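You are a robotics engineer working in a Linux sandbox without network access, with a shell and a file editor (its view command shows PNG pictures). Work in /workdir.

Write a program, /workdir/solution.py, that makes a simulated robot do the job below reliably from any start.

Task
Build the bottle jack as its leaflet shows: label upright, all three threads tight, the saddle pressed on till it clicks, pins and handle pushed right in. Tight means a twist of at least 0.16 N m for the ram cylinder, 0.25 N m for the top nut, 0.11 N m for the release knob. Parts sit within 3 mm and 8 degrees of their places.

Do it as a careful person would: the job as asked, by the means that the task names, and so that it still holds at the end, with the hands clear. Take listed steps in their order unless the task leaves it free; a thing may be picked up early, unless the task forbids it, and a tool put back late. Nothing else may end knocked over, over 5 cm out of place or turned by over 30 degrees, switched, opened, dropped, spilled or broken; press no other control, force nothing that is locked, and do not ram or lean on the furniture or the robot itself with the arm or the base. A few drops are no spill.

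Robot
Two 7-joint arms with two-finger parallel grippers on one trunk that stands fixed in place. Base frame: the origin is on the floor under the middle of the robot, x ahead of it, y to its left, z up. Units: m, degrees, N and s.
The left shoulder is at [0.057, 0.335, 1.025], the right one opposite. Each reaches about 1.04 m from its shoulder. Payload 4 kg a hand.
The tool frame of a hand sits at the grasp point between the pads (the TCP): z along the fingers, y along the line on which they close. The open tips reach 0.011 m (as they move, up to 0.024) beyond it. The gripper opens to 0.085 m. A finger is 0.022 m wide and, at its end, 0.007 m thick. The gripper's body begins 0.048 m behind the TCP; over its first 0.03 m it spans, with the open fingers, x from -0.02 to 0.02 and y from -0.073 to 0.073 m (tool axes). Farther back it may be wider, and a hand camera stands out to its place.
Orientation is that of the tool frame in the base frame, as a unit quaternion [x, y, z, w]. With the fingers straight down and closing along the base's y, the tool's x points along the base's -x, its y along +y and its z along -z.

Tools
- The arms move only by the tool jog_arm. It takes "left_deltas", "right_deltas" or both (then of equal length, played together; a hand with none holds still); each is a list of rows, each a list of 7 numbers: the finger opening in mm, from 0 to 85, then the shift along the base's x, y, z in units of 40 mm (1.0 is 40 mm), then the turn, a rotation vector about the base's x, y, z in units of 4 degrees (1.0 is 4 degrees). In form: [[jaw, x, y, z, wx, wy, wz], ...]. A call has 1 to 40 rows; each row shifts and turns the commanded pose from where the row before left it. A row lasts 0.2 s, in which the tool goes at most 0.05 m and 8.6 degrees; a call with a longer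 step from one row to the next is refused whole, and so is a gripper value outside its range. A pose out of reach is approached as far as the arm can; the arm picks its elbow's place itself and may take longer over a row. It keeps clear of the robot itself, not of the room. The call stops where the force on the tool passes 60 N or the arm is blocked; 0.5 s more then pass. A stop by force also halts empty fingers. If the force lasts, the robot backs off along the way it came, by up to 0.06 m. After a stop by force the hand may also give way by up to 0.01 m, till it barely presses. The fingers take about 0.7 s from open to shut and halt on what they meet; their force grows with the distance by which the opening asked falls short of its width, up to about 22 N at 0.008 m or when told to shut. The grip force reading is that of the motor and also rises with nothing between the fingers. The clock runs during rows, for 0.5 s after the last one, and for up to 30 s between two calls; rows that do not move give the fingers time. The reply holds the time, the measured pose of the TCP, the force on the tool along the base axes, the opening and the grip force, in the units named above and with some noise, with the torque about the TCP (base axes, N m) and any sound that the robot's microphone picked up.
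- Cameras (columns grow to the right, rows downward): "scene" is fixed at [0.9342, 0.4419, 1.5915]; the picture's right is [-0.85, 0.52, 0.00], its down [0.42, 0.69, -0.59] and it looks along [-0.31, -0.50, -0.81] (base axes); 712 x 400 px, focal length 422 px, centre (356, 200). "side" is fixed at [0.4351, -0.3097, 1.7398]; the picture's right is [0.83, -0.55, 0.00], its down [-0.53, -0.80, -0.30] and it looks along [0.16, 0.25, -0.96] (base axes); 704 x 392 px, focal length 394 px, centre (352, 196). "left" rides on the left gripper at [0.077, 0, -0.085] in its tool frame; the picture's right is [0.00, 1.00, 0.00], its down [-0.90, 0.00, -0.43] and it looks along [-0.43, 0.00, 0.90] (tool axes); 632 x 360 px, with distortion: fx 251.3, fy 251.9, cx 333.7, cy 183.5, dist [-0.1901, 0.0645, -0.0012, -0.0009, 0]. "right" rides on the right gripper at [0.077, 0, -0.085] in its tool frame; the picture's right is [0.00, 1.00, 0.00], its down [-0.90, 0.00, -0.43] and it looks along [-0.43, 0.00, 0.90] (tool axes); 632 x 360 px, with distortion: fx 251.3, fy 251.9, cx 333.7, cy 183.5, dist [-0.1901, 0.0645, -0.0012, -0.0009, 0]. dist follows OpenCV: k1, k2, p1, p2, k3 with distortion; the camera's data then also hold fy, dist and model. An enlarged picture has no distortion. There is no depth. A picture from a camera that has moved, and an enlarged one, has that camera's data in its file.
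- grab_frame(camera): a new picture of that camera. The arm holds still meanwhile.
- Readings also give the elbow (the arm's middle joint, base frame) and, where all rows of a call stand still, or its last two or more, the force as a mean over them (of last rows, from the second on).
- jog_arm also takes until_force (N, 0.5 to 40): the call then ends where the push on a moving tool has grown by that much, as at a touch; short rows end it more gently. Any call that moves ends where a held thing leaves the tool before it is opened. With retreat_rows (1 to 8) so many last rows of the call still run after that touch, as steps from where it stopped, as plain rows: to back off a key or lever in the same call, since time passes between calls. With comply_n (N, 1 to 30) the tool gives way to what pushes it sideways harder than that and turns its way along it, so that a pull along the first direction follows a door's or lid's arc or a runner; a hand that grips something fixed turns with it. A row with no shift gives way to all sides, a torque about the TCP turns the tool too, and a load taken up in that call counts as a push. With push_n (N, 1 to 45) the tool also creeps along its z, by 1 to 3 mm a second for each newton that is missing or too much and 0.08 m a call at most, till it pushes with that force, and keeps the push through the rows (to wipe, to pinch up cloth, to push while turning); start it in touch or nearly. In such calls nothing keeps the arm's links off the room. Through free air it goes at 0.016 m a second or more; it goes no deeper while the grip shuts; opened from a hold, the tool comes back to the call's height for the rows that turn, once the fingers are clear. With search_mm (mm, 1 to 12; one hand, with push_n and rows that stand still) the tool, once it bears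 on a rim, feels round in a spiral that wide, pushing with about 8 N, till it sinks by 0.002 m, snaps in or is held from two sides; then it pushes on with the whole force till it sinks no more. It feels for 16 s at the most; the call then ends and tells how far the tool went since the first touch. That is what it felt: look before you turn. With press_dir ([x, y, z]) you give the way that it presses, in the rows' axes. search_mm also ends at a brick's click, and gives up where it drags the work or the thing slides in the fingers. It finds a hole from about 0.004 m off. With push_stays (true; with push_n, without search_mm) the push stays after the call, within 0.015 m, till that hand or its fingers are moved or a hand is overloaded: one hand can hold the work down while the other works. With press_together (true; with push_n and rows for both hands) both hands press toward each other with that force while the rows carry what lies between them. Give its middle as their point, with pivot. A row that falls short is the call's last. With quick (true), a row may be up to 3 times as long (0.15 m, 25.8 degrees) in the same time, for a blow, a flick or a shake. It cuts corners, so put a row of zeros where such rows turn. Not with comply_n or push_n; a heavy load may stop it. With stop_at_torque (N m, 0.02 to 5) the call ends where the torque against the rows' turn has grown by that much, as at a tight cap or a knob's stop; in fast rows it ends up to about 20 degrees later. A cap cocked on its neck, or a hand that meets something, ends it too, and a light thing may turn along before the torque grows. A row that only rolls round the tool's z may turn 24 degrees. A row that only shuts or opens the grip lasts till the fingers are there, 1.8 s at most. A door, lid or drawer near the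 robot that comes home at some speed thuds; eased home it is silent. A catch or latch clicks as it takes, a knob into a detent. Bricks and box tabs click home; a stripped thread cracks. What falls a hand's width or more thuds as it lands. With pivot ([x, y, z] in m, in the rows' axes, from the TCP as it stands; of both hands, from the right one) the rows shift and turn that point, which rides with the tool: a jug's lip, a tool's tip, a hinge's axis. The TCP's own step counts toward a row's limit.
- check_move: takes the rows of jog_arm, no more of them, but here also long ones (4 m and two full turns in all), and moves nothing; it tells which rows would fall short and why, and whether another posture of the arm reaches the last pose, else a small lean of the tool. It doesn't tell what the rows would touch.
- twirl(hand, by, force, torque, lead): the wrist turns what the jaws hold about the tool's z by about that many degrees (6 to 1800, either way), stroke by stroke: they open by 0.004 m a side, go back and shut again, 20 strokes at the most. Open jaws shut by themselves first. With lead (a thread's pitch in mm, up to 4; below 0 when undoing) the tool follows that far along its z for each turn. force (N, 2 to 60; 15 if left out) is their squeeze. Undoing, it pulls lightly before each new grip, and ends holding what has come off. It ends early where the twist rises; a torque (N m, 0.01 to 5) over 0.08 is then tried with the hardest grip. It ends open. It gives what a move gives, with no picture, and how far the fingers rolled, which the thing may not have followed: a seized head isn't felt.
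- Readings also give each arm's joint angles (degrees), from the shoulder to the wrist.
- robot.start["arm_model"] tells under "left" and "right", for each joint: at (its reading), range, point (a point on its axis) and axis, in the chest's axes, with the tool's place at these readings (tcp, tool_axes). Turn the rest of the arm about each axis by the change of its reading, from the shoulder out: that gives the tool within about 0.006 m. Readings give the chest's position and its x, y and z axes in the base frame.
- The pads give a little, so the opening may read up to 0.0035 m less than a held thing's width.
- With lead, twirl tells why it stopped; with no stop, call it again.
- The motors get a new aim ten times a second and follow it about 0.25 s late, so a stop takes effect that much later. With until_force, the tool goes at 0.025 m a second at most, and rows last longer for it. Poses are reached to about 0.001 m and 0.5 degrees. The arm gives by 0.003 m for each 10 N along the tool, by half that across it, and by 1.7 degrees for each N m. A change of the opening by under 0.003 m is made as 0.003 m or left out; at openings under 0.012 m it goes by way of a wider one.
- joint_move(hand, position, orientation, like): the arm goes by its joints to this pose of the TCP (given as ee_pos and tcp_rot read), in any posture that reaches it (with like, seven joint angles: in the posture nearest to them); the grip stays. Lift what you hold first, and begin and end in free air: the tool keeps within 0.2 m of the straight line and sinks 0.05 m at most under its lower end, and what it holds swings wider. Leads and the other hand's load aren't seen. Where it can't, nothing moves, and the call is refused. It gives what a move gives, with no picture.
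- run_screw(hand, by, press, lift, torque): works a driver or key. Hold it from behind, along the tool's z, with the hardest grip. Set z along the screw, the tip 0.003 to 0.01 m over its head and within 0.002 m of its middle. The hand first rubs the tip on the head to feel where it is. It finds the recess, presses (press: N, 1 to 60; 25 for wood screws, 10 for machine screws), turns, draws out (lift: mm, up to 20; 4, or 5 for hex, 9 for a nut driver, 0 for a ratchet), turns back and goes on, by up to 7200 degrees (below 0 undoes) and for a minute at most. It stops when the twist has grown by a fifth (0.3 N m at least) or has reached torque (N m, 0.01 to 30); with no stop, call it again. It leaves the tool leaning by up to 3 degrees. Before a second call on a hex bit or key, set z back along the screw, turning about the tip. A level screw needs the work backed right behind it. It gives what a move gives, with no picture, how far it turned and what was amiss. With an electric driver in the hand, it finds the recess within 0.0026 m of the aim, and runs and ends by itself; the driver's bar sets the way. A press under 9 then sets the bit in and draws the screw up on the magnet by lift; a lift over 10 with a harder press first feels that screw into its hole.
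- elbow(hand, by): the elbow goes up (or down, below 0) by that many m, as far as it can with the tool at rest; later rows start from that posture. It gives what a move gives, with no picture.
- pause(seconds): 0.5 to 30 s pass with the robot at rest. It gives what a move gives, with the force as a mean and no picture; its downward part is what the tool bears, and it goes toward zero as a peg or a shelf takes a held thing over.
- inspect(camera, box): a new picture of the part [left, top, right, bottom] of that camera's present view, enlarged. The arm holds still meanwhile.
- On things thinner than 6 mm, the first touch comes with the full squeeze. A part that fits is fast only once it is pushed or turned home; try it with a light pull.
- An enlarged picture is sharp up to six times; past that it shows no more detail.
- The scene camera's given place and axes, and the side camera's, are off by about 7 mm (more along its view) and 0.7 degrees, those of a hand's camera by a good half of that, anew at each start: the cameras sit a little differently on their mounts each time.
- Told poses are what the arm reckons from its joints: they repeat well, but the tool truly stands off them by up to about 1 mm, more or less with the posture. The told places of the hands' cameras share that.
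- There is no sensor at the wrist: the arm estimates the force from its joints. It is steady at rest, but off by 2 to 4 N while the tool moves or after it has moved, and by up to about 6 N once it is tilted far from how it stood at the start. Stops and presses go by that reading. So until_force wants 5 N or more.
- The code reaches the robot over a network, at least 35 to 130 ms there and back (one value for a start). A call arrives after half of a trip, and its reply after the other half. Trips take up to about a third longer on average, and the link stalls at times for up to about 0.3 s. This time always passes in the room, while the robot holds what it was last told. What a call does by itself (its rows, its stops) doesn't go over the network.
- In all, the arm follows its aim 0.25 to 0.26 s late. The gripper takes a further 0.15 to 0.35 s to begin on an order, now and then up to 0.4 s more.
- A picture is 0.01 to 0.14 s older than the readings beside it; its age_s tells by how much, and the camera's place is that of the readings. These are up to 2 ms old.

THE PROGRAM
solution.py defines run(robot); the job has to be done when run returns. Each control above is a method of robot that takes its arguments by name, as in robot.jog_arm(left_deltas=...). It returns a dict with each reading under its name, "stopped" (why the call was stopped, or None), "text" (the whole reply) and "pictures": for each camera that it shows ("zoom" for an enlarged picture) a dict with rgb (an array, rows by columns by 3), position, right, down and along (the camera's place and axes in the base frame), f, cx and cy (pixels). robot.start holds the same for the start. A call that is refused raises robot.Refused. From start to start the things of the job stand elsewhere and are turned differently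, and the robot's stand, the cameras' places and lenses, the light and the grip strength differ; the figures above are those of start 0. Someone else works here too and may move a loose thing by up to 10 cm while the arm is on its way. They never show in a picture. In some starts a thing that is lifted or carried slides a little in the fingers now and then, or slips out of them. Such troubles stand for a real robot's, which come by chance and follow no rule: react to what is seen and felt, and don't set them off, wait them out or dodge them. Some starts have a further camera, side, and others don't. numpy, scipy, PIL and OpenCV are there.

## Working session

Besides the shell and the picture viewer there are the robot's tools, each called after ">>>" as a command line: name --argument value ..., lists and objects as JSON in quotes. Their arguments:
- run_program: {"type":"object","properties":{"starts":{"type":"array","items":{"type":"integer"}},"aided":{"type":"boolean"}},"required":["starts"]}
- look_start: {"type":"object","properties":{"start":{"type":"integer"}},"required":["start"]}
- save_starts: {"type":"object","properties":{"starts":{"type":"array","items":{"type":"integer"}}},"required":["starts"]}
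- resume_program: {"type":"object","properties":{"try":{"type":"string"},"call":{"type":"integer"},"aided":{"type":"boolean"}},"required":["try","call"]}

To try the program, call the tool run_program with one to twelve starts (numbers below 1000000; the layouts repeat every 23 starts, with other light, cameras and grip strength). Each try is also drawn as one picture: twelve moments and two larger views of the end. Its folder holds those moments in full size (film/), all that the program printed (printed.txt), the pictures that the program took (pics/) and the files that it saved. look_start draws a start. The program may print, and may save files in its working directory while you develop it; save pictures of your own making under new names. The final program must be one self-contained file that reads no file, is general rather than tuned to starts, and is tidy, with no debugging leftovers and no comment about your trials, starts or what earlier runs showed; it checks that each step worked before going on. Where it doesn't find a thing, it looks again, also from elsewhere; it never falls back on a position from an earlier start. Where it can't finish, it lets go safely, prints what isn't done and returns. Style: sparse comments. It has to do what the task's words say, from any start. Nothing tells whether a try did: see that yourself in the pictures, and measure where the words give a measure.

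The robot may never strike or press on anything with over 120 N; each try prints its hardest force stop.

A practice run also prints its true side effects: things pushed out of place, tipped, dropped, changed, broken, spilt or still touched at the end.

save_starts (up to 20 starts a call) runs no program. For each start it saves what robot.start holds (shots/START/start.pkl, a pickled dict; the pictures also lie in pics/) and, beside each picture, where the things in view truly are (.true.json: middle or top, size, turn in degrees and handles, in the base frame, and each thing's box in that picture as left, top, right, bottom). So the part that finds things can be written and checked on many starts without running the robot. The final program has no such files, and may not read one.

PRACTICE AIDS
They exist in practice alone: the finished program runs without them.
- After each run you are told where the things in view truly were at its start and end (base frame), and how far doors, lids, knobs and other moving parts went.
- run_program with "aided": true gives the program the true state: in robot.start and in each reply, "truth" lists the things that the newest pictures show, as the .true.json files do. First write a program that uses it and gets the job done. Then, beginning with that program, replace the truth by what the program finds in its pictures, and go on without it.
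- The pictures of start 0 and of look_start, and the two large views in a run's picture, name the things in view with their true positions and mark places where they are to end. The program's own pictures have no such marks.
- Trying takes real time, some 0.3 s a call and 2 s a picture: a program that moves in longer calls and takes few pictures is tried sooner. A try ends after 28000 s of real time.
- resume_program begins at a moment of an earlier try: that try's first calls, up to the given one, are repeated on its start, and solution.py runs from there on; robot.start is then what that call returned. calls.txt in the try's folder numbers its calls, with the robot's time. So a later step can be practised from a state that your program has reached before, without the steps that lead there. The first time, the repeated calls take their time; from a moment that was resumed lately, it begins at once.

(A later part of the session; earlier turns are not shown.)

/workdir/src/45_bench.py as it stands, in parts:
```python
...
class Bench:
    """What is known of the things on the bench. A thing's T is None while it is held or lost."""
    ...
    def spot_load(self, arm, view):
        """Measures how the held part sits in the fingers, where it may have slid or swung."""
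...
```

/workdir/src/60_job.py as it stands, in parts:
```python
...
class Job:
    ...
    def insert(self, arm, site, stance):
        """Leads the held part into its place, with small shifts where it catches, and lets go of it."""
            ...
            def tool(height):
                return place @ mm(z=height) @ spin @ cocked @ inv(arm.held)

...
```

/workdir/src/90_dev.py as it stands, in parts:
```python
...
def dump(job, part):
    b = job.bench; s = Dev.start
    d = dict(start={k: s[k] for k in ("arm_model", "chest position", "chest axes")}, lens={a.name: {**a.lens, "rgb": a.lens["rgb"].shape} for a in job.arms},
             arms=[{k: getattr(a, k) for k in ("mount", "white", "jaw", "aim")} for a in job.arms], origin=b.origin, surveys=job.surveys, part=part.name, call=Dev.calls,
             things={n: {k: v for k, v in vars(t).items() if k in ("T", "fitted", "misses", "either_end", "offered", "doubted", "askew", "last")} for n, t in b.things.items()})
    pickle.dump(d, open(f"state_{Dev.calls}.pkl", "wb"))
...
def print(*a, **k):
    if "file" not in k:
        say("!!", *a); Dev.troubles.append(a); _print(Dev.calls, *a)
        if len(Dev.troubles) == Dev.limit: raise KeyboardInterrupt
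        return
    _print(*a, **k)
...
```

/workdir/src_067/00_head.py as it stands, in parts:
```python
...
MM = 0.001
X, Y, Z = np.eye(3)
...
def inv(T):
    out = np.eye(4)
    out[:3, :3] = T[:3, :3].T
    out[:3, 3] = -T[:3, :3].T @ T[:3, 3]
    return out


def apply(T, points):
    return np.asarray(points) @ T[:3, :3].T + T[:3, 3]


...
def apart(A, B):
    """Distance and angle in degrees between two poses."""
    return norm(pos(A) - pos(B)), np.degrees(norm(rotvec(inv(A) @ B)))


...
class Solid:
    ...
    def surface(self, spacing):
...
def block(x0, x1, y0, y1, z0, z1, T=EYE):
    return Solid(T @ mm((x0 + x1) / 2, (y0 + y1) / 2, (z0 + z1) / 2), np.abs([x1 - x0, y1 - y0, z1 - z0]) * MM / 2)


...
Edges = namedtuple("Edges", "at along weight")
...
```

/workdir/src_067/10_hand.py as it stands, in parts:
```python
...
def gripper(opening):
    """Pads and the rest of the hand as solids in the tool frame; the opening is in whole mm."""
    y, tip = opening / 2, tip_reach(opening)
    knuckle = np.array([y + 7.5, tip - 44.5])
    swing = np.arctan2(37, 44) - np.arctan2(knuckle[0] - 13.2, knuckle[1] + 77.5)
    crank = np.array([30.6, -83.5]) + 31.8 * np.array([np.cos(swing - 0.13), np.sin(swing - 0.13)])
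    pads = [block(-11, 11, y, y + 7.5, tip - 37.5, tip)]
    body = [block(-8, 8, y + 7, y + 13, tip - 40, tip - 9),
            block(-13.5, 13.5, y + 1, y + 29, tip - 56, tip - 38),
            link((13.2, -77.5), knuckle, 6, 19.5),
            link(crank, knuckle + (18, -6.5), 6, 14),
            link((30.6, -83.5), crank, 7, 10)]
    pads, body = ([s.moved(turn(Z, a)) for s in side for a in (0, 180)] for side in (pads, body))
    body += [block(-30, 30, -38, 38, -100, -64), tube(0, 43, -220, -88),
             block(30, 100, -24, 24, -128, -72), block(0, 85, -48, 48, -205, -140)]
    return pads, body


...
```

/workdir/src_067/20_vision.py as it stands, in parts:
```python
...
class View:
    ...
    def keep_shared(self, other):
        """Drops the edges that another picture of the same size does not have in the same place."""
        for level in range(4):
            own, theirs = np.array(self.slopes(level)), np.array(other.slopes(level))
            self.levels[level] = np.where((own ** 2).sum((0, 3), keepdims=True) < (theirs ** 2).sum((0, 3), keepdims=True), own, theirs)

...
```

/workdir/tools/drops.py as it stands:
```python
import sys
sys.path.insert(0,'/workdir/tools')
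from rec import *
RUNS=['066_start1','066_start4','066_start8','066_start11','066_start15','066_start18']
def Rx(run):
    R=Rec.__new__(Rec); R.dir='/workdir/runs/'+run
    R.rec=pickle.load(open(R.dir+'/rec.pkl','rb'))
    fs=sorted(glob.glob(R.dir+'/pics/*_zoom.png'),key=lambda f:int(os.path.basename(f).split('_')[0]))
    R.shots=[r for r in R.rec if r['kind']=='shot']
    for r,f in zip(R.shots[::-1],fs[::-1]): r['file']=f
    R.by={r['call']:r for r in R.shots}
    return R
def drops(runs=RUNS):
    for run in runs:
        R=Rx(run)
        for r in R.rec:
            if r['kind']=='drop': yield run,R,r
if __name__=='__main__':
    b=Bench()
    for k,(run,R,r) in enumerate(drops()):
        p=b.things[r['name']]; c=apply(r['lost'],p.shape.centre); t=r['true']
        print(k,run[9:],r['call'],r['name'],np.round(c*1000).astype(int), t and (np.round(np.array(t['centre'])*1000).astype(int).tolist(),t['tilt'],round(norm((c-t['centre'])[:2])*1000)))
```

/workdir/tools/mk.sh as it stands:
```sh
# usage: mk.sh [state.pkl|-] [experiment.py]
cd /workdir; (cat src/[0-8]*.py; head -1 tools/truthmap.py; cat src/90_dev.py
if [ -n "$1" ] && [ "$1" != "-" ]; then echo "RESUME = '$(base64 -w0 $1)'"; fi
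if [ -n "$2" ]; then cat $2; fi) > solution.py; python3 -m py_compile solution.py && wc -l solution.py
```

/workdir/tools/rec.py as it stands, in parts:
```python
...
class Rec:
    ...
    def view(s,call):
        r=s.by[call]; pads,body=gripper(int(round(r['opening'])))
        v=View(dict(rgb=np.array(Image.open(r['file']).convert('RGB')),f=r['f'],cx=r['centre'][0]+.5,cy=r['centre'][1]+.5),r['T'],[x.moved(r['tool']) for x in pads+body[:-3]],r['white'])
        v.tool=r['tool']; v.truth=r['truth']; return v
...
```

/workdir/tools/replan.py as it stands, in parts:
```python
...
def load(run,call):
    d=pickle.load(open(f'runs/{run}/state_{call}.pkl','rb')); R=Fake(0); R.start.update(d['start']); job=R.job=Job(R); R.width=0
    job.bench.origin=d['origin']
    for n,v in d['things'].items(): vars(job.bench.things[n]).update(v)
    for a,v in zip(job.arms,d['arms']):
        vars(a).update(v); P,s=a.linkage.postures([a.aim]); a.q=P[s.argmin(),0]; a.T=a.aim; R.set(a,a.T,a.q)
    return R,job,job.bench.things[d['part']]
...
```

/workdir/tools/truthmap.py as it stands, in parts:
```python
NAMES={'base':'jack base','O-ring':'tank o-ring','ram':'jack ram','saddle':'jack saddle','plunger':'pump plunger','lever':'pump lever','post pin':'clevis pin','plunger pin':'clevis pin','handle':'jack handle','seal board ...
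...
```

View /tmp/m.png

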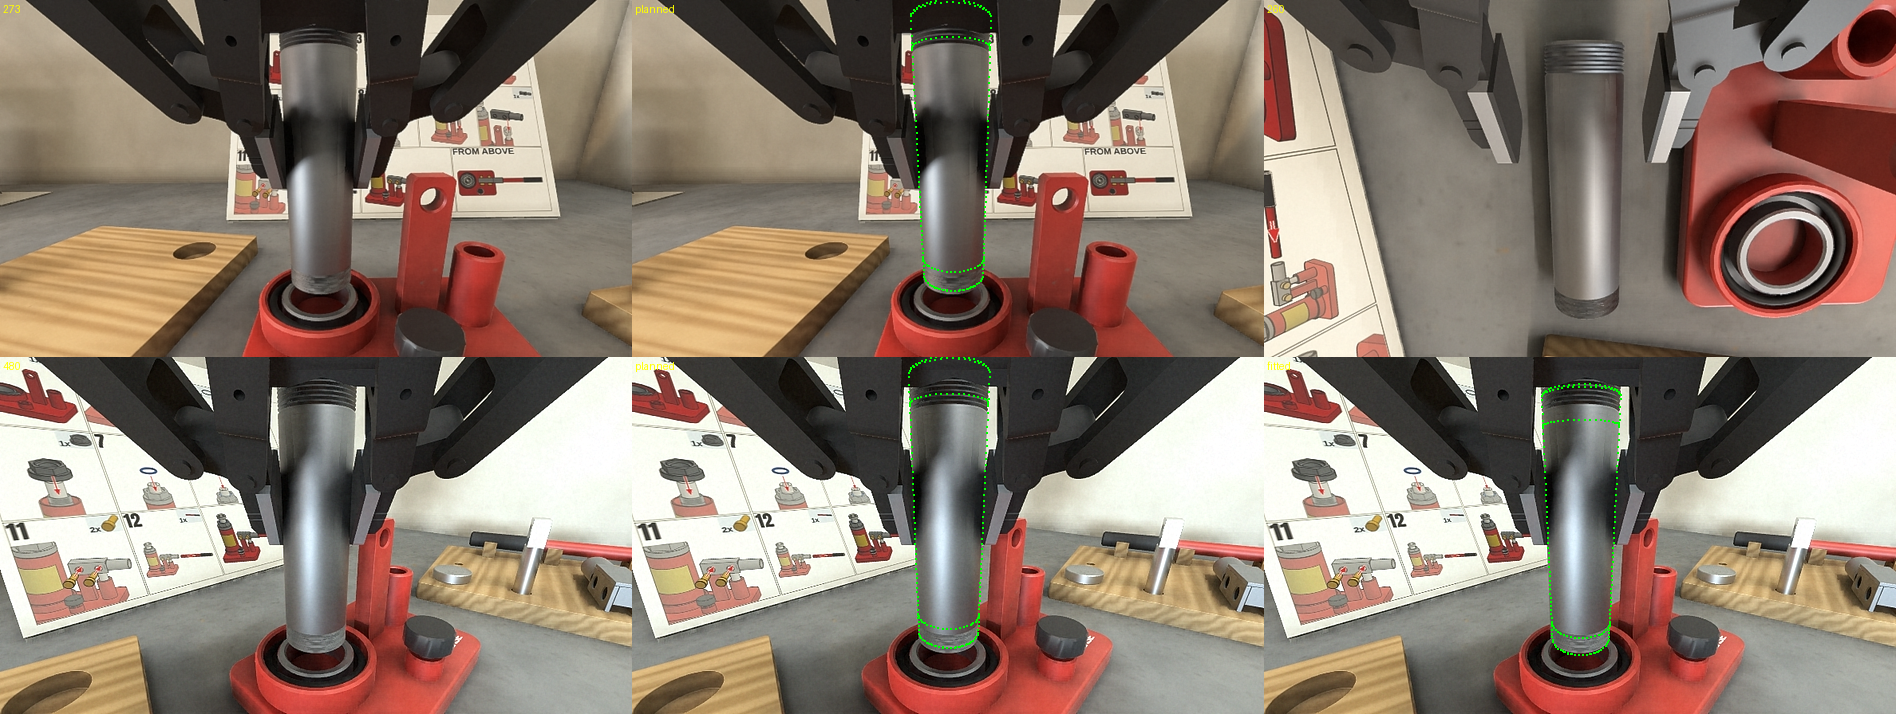

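```bash
cd /workdir && export OMP_NUM_THREADS=1 OPENBLAS_NUM_THREADS=1; cat > /tmp/t2.py <<'E'
import sys; sys.path.insert(0,'tools')
from drops import Rx
from rec import *
R=Rx('067_start40'); ims=[]
def outline(sol): return Edges(sol.surface(1.5*MM),None,None)
for c in (273,480,901):
    v=R.view(c); C=inv(v.tool)@v.T
    for u in (262,275,316,357,370):
        col=v.rgb[::-1,::-1][:80,u].astype(float).mean(1); r=np.abs(np.diff(col))[3:].argmax()+3.5
        d=C[:3,:3]@np.r_[(np.array([631-u,v.size[1]-1-r])-v.centre)/v.f,1]; e=C[:3,3]
        print(c,u,r,[(x,((e+d*(x*MM-e[0])/d[0])[1:]*1000).round(1).tolist()) for x in (37,30,20,0,-20)])
    print(v.size,(C[:3,3]*1000).round(1))
E
python3 /tmp/t2.py
```

```text
273 262 42.5 [(37, [6.7, -63.0]), (30, [8.3, -58.7]), (20, [10.6, -52.6]), (0, [15.1, -40.4]), (-20, [19.6, -28.2])]
273 275 32.5 [(37, [4.5, -64.4]), (30, [5.8, -60.4]), (20, [7.5, -54.6]), (0, [11.0, -43.1]), (-20, [14.5, -31.5])]
273 316 42.5 [(37, [-1.3, -63.0]), (30, [-1.1, -58.7]), (20, [-0.8, -52.6]), (0, [-0.2, -40.3]), (-20, [0.5, -28.1])]
273 357 42.5 [(37, [-7.4, -62.9]), (30, [-8.3, -58.7]), (20, [-9.4, -52.5]), (0, [-11.8, -40.3]), (-20, [-14.1, -28.1])]
273 370 78.5 [(37, [-10.3, -56.9]), (30, [-11.6, -51.6]), (20, [-13.4, -44.1]), (0, [-17.1, -28.9]), (-20, [-20.8, -13.8])]
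[632 357] [ 78.2  -2.6 -88.1]
480 262 77.5 [(37, [10.5, -56.7]), (30, [11.9, -51.4]), (20, [13.9, -43.8]), (0, [17.8, -28.7]), (-20, [21.7, -13.6])]
480 275 29.5 [(37, [7.5, -64.1]), (30, [8.3, -60.1]), (20, [9.5, -54.4]), (0, [12.0, -43.0]), (-20, [14.4, -31.6])]
480 316 46.5 [(37, [1.7, -61.7]), (30, [1.6, -57.3]), (20, [1.3, -51.0]), (0, [0.8, -38.4]), (-20, [0.4, -25.8])]
480 357 29.5 [(37, [-4.0, -64.0]), (30, [-5.1, -60.0]), (20, [-6.8, -54.3]), (0, [-10.1, -42.9]), (-20, [-13.5, -31.5])]
480 370 73.5 [(37, [-7.1, -57.3]), (30, [-8.8, -52.1]), (20, [-11.3, -44.7]), (0, [-16.2, -29.9]), (-20, [-21.1, -15.1])]
[632 357] [ 76.8   2.7 -86.7]
901 262 28.5 [(37, [8.3, -55.9]), (30, [9.3, -50.4]), (20, [10.7, -42.7]), (0, [13.6, -27.2]), (-20, [16.4, -11.6])]
901 275 43.5 [(37, [6.8, -53.5]), (30, [7.6, -47.7]), (20, [8.6, -39.4]), (0, [10.7, -22.7]), (-20, [12.8, -6.0])]
901 316 40.5 [(37, [1.3, -54.0]), (30, [1.0, -48.2]), (20, [0.7, -40.0]), (0, [-0.0, -23.5]), (-20, [-0.7, -7.1])]
901 357 25.5 [(37, [-4.0, -56.2]), (30, [-5.1, -50.9]), (20, [-6.8, -43.2]), (0, [-10.1, -27.9]), (-20, [-13.5, -12.5])]
901 370 19.5 [(37, [-5.5, -57.1]), (30, [-6.9, -51.9]), (20, [-9.0, -44.4]), (0, [-13.1, -29.5]), (-20, [-17.2, -14.6])]
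[632 357] [ 76.8   2.7 -86.7]
```

```bash
cd /workdir && export OMP_NUM_THREADS=1 OPENBLAS_NUM_THREADS=1; python3 - <<'E'
import sys; sys.path.insert(0,'tools'); from ed import *
sub('10_hand.py','block(-30, 30, -38, 38, -100, -64)','block(-38, 38, -38, 38, -100, -62)')
E
cat > tools/loadtest.py <<'E'
import sys,os; sys.path.insert(0,'tools')
from drops import Rx
from rec import *
exec(open('tools/truthmap.py').readline())
from types import SimpleNamespace as NS
res={}
for d in sorted(sum((glob.glob(f'runs/{p}*') for p in sys.argv[2:]),[])):
    try: R=Rx(os.path.basename(d))
    except Exception: continue
    last=None
    for r in R.rec:
        if r['kind']!='load' or 'file' not in R.by.get(r['call']-2,{}): continue
        c=r['call']; first=not(last and last[0]==r['name'] and c-last[1]<12); last=(r['name'],c)
        if not first: continue
        v=R.view(c); v.keep_shared(R.view(c-2)); b=Bench(); p=b.things[r['name']]
        arm=NS(load=p,T=v.tool,held=r['held'],opening=R.by[c]['opening']); ok=b.spot_load(arm,v)
        ts=[t for t in v.truth if t['name']==NAMES.get(p.name,p.name)]
        if not ts: continue
        cen=apply(v.tool@arm.held,p.shape.centre); e=min(((cen-t['centre'])*1000 for t in ts),key=norm)
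        res[os.path.basename(d),c]=(p.name,ok,e,apply(arm.held-r['held'],p.shape.centre)*1000,apart(arm.held,r['held'])[1])
pickle.dump(res,open(sys.argv[1],'wb'))
E
cat > tools/loadcmp.py <<'E'
import pickle,sys,numpy as np
A,B=(pickle.load(open(f,'rb')) for f in sys.argv[1:3]); n=np.linalg.norm
for name in sorted({v[0] for v in A.values()}):
    ks=[k for k in A if A[k][0]==name and k in B]; print(name,len(ks),*(np.round(np.sqrt(np.mean([X[k][2]**2 for k in ks],0)),2) for X in(A,B)))
for k in A:
    if k in B and max(n(A[k][2]),n(B[k][2]))>2.6: print(k,A[k][0],*[f"{X[k][1]} e{X[k][2].round(1)} slid {n(X[k][3]):.1f} {X[k][4]:.1f} |" for X in (A,B)])
E
(SRC=src_067 python3 tools/loadtest.py /tmp/A.pkl 062 065 066 067 >/dev/null &  python3 tools/loadtest.py /tmp/B.pkl 062 065 066 067 > /dev/null; wait); python3 tools/loadcmp.py /tmp/A.pkl /tmp/B.pkl
```

```text
O-ring 23 [0.47 0.57 0.36] [0.47 0.57 0.36]
handle 11 [0.41 0.43 0.6 ] [0.41 0.42 0.51]
lever 16 [0.77 0.46 0.69] [0.77 0.46 0.69]
oil tank 31 [6.9  0.61 6.31] [6.9  0.6  6.31]
plunger 12 [0.36 0.57 0.6 ] [0.36 0.57 0.6 ]
plunger pin 9 [0.6  0.44 0.46] [0.6  0.44 0.46]
post pin 10 [0.62 0.36 0.64] [0.62 0.36 0.64]
ram 20 [0.7  0.67 0.42] [0.7  0.67 0.42]
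ram cylinder 46 [1.36 0.79 2.61] [1.17 0.61 1.79]
release knob 37 [0.6  0.52 0.51] [0.6  0.52 0.51]
saddle 28 [0.76 0.72 1.31] [0.76 0.72 1.31]
top nut 18 [0.47 0.38 0.65] [0.47 0.38 0.65]
wiper ring 94 [0.55 0.44 0.39] [0.55 0.44 0.39]
('062_start10', 372) oil tank False e[-38.3  -1.  -35. ] slid 0.0 0.0 | False e[-38.3  -1.  -35. ] slid 0.0 0.0 |
('065_start6', 741) lever True e[2.8 0.7 0.3] slid 4.1 2.0 | True e[2.8 0.7 0.3] slid 4.1 2.0 |
('065_start9', 387) ram cylinder True e[ -0.1   1.8 -10.6] slid 10.9 2.0 | True e[ 0.4  1.2 -0.2] slid 1.2 1.1 |
('065_start9', 399) ram cylinder True e[  6.6  -0.5 -11.4] slid 12.3 13.2 | True e[  6.6  -0.5 -11.4] slid 12.3 13.2 |
('067_start25', 368) ram cylinder True e[ 4.2 -1.  -0.8] slid 4.2 0.4 | True e[ 0.4 -0.9  0.5] slid 0.5 0.3 |
('067_start39', 1275) saddle False e[ 1.1 -1.2  6.7] slid 0.0 0.0 | False e[ 1.1 -1.2  6.7] slid 0.0 0.0 |
('067_start40', 273) ram cylinder True e[ 2.2 -0.1 -5.4] slid 7.8 4.2 | True e[-0.4  0.  -0.3] slid 2.2 1.1 |
('067_start40', 480) ram cylinder True e[ 1.5 -2.3 -3.6] slid 7.9 2.4 | True e[ 0.  -0.7  0.5] slid 3.4 1.0 |
('067_start40', 576) ram cylinder True e[-1.3 -1.3 -3.3] slid 0.4 0.7 | True e[-0.3  0.6 -0.7] slid 3.6 1.7 |
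('067_start40', 634) ram cylinder True e[ 0.3 -2.7 -1.8] slid 7.3 0.3 | True e[ 0.4 -1.2  0.2] slid 4.9 1.3 |
```

```bash
cd /workdir && export OMP_NUM_THREADS=1 OPENBLAS_NUM_THREADS=1; cat tools/fk.sh; time sh tools/fk.sh "0 2 4 6 8 10 12 14 16 18 20 22" "1 3 5 7 9 11 13 15 17 19 21" 2>&1 | cut -c1-200 | tail -30
```

```text
export OMP_NUM_THREADS=1 OPENBLAS_NUM_THREADS=1
(timeout 560 python3 tools/fake.py $1 > /tmp/f1 2>&1 &  timeout 560 python3 tools/fake.py $2 >/tmp/f2 2>&1; wait); cat /tmp/f1 /tmp/f2 | grep -v "^Not done\|^   *[~^]" | uniq -c | cut -c6-${3:-330}
 1 12 cpu 11s robot 913s calls 415 drag [-28. -20.] knob r0/0 1.1|O-ri l42/42 3.1|cyli l15/15 0.4|tank l15/15 2.8|ram l15/15 1.3|nut r30/30 3.1|ring l42/42 2.7|sadd r30/30 1.7|plun r0/0 0.6|leve r0/0 
 1 14 cpu 11s robot 824s calls 380 drag [0. 0.] knob r0/0 1.0|O-ri l42/42 3.1|cyli l15/75 3.7|tank l15/15 0.4|ram l15/15 0.6|nut r0/0 0.9|ring l42/42 2.7|sadd r0/0 1.7|plun r0/0 0.5|leve r0/0 0.6|pin 
 1 16 cpu 11s robot 844s calls 398 drag [-20. -36.] knob r30/30 1.7|O-ri l42/42 3.1|cyli l45/45 1.9|tank l15/15 1.0|ram l30/30 1.2|nut l15/15 1.5|ring l42/42 2.7|sadd r15/15 1.3|plun r0/0 0.5|leve r0/
 1 18 cpu 10s robot 836s calls 386 drag [0. 0.] knob r15/15 1.3|O-ri l42/42 3.1|cyli l30/60 2.6|tank l15/15 0.4|ram l15/15 0.6|nut l15/15 1.3|ring l42/42 2.7|sadd r15/15 2.8|plun r0/0 0.5|leve r12/0 1
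 1 Traceback (most recent call last):
 1   File "/workdir/tools/fake.py", line 64, in <module>
 1     for k in map(int,sys.argv[1:]): go(k)
 1   File "/workdir/tools/fake.py", line 30, in go
 1     R=Fake(k); job=R.job=Job(R); b=job.bench; R.width=0
 1   File "/workdir/tools/fake.py", line 7, in __init__
 1     s.start=pickle.load(open(f'shots/{k}/start.pkl','rb')); s.r=dict(s.start); s.r['text']=''; s.time=0; s.calls=0
 1 FileNotFoundError: [Errno 2] No such file or directory: 'shots/20/start.pkl'
 1 1 cpu 15s robot 962s calls 433 drag [0. 0.] knob r15/15 1.1|O-ri l42/42 3.1|cyli> r0/0 6.3|cyli l45/45 1.9|tank r0/0 0.7|ram l15/15 0.6|nut l0/0 1.6|ring l42/42 2.7|sadd r0/0 1.7|plun r0/0 0.5|leve
 1 3 cpu 14s robot 791s calls 369 drag [0. 0.] knob r0/0 1.2|O-ri l42/42 3.1|cyli l45/45 1.9|tank l0/0 0.8|ram l0/0 0.7|nut l0/0 1.2|ring l42/42 2.7|sadd l15/15 1.4|plun r0/0 0.5|leve l0/0 1.0|pin r15
 1 5 cpu 12s robot 843s calls 394 drag [-12.  -4.] knob r0/0 1.0|O-ri l42/42 3.1|cyli l30/60 2.7|tank l15/15 3.4|ram r15/15 1.5|nut r15/15 1.4|ring l42/42 2.7|sadd r15/15 1.4|plun r0/0 0.5|leve r0/0 0
 1 7 cpu 11s robot 808s calls 381 drag [  0. -36.] knob r15/15 1.7|O-ri l42/42 3.1|cyli r45/45 2.1|tank r45/45 2.7|ram l30/30 1.2|nut r15/15 1.5|ring l42/42 2.7|sadd r15/15 3.7|plun r0/0 0.5|leve r0/0
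 1 9 cpu 10s robot 875s calls 403 drag [-32. -12.] knob r0/0 1.2|O-ri l42/42 3.1|cyli l45/45 1.9|tank r30/30 1.4|ram l15/15 1.1|nut l15/15 1.3|ring l42/42 2.7|sadd r15/15 1.5|plun r0/0 0.5|leve r0/0 0
 1 11 cpu 10s robot 890s calls 400 drag [0. 0.] knob r0/0 1.0|O-ri l42/42 3.1|cyli l45/45 1.9|tank l15/15 0.9|ram l15/15 1.1|nut r0/0 1.1|ring l42/42 2.7|sadd r0/0 2.1|plun r0/0 0.5|leve r0/0 0.6|pin 
 1 13 cpu 10s robot 790s calls 370 drag [0. 0.] knob r0/0 1.2|O-ri r42/42 3.1|cyli r45/45 1.9|tank l15/15 0.4|ram l15/15 0.6|nut r0/0 1.3|ring l42/42 2.7|sadd r0/0 1.9|plun r0/0 0.5|leve r0/0 0.6|pin 
 1 15 cpu 11s robot 802s calls 376 drag [0. 0.] knob r0/0 1.0|O-ri r42/42 3.1|cyli l45/45 2.7|tank l15/15 1.1|ram l15/15 0.8|nut r0/0 1.2|ring l42/42 2.7|sadd r0/0 1.9|plun r0/0 0.5|leve r0/0 0.6|pin 
 1 17 cpu 9s robot 818s calls 373 drag [0. 0.] knob r0/0 1.0|O-ri l42/42 3.1|cyli r45/45 1.9|tank l15/15 0.4|ram l15/15 0.6|nut l15/15 1.5|ring l42/42 2.7|sadd r15/15 2.6|plun r0/0 0.5|leve r0/0 0.6|p
 1 19 cpu 12s robot 867s calls 388 drag [0. 0.] knob l15/15 1.1|O-ri l42/42 3.1|cyli r45/45 1.9|tank l15/15 0.7|ram l0/0 0.7|nut l0/0 1.0|ring l42/42 2.7|sadd r0/0 1.9|plun r0/0 0.5|leve r0/0 0.6|pin 
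 1 Traceback (most recent call last):
 1   File "/workdir/tools/fake.py", line 64, in <module>
 1     for k in map(int,sys.argv[1:]): go(k)
 1   File "/workdir/tools/fake.py", line 30, in go
 1     R=Fake(k); job=R.job=Job(R); b=job.bench; R.width=0
 1   File "/workdir/tools/fake.py", line 7, in __init__
 1     s.start=pickle.load(open(f'shots/{k}/start.pkl','rb')); s.r=dict(s.start); s.r['text']=''; s.time=0; s.calls=0
 1 FileNotFoundError: [Errno 2] No such file or directory: 'shots/21/start.pkl'
real	1m53.771s
user	3m41.486s
sys	0m0.516s
```

```bash
cd /workdir && rm -rf src_069 && cp -r src src_069 && sh tools/mk.sh - && df -h /workdir | tail -1
```

```text
2313 solution.py
/dev/vda        252G  8.6G   73G  11% /
```

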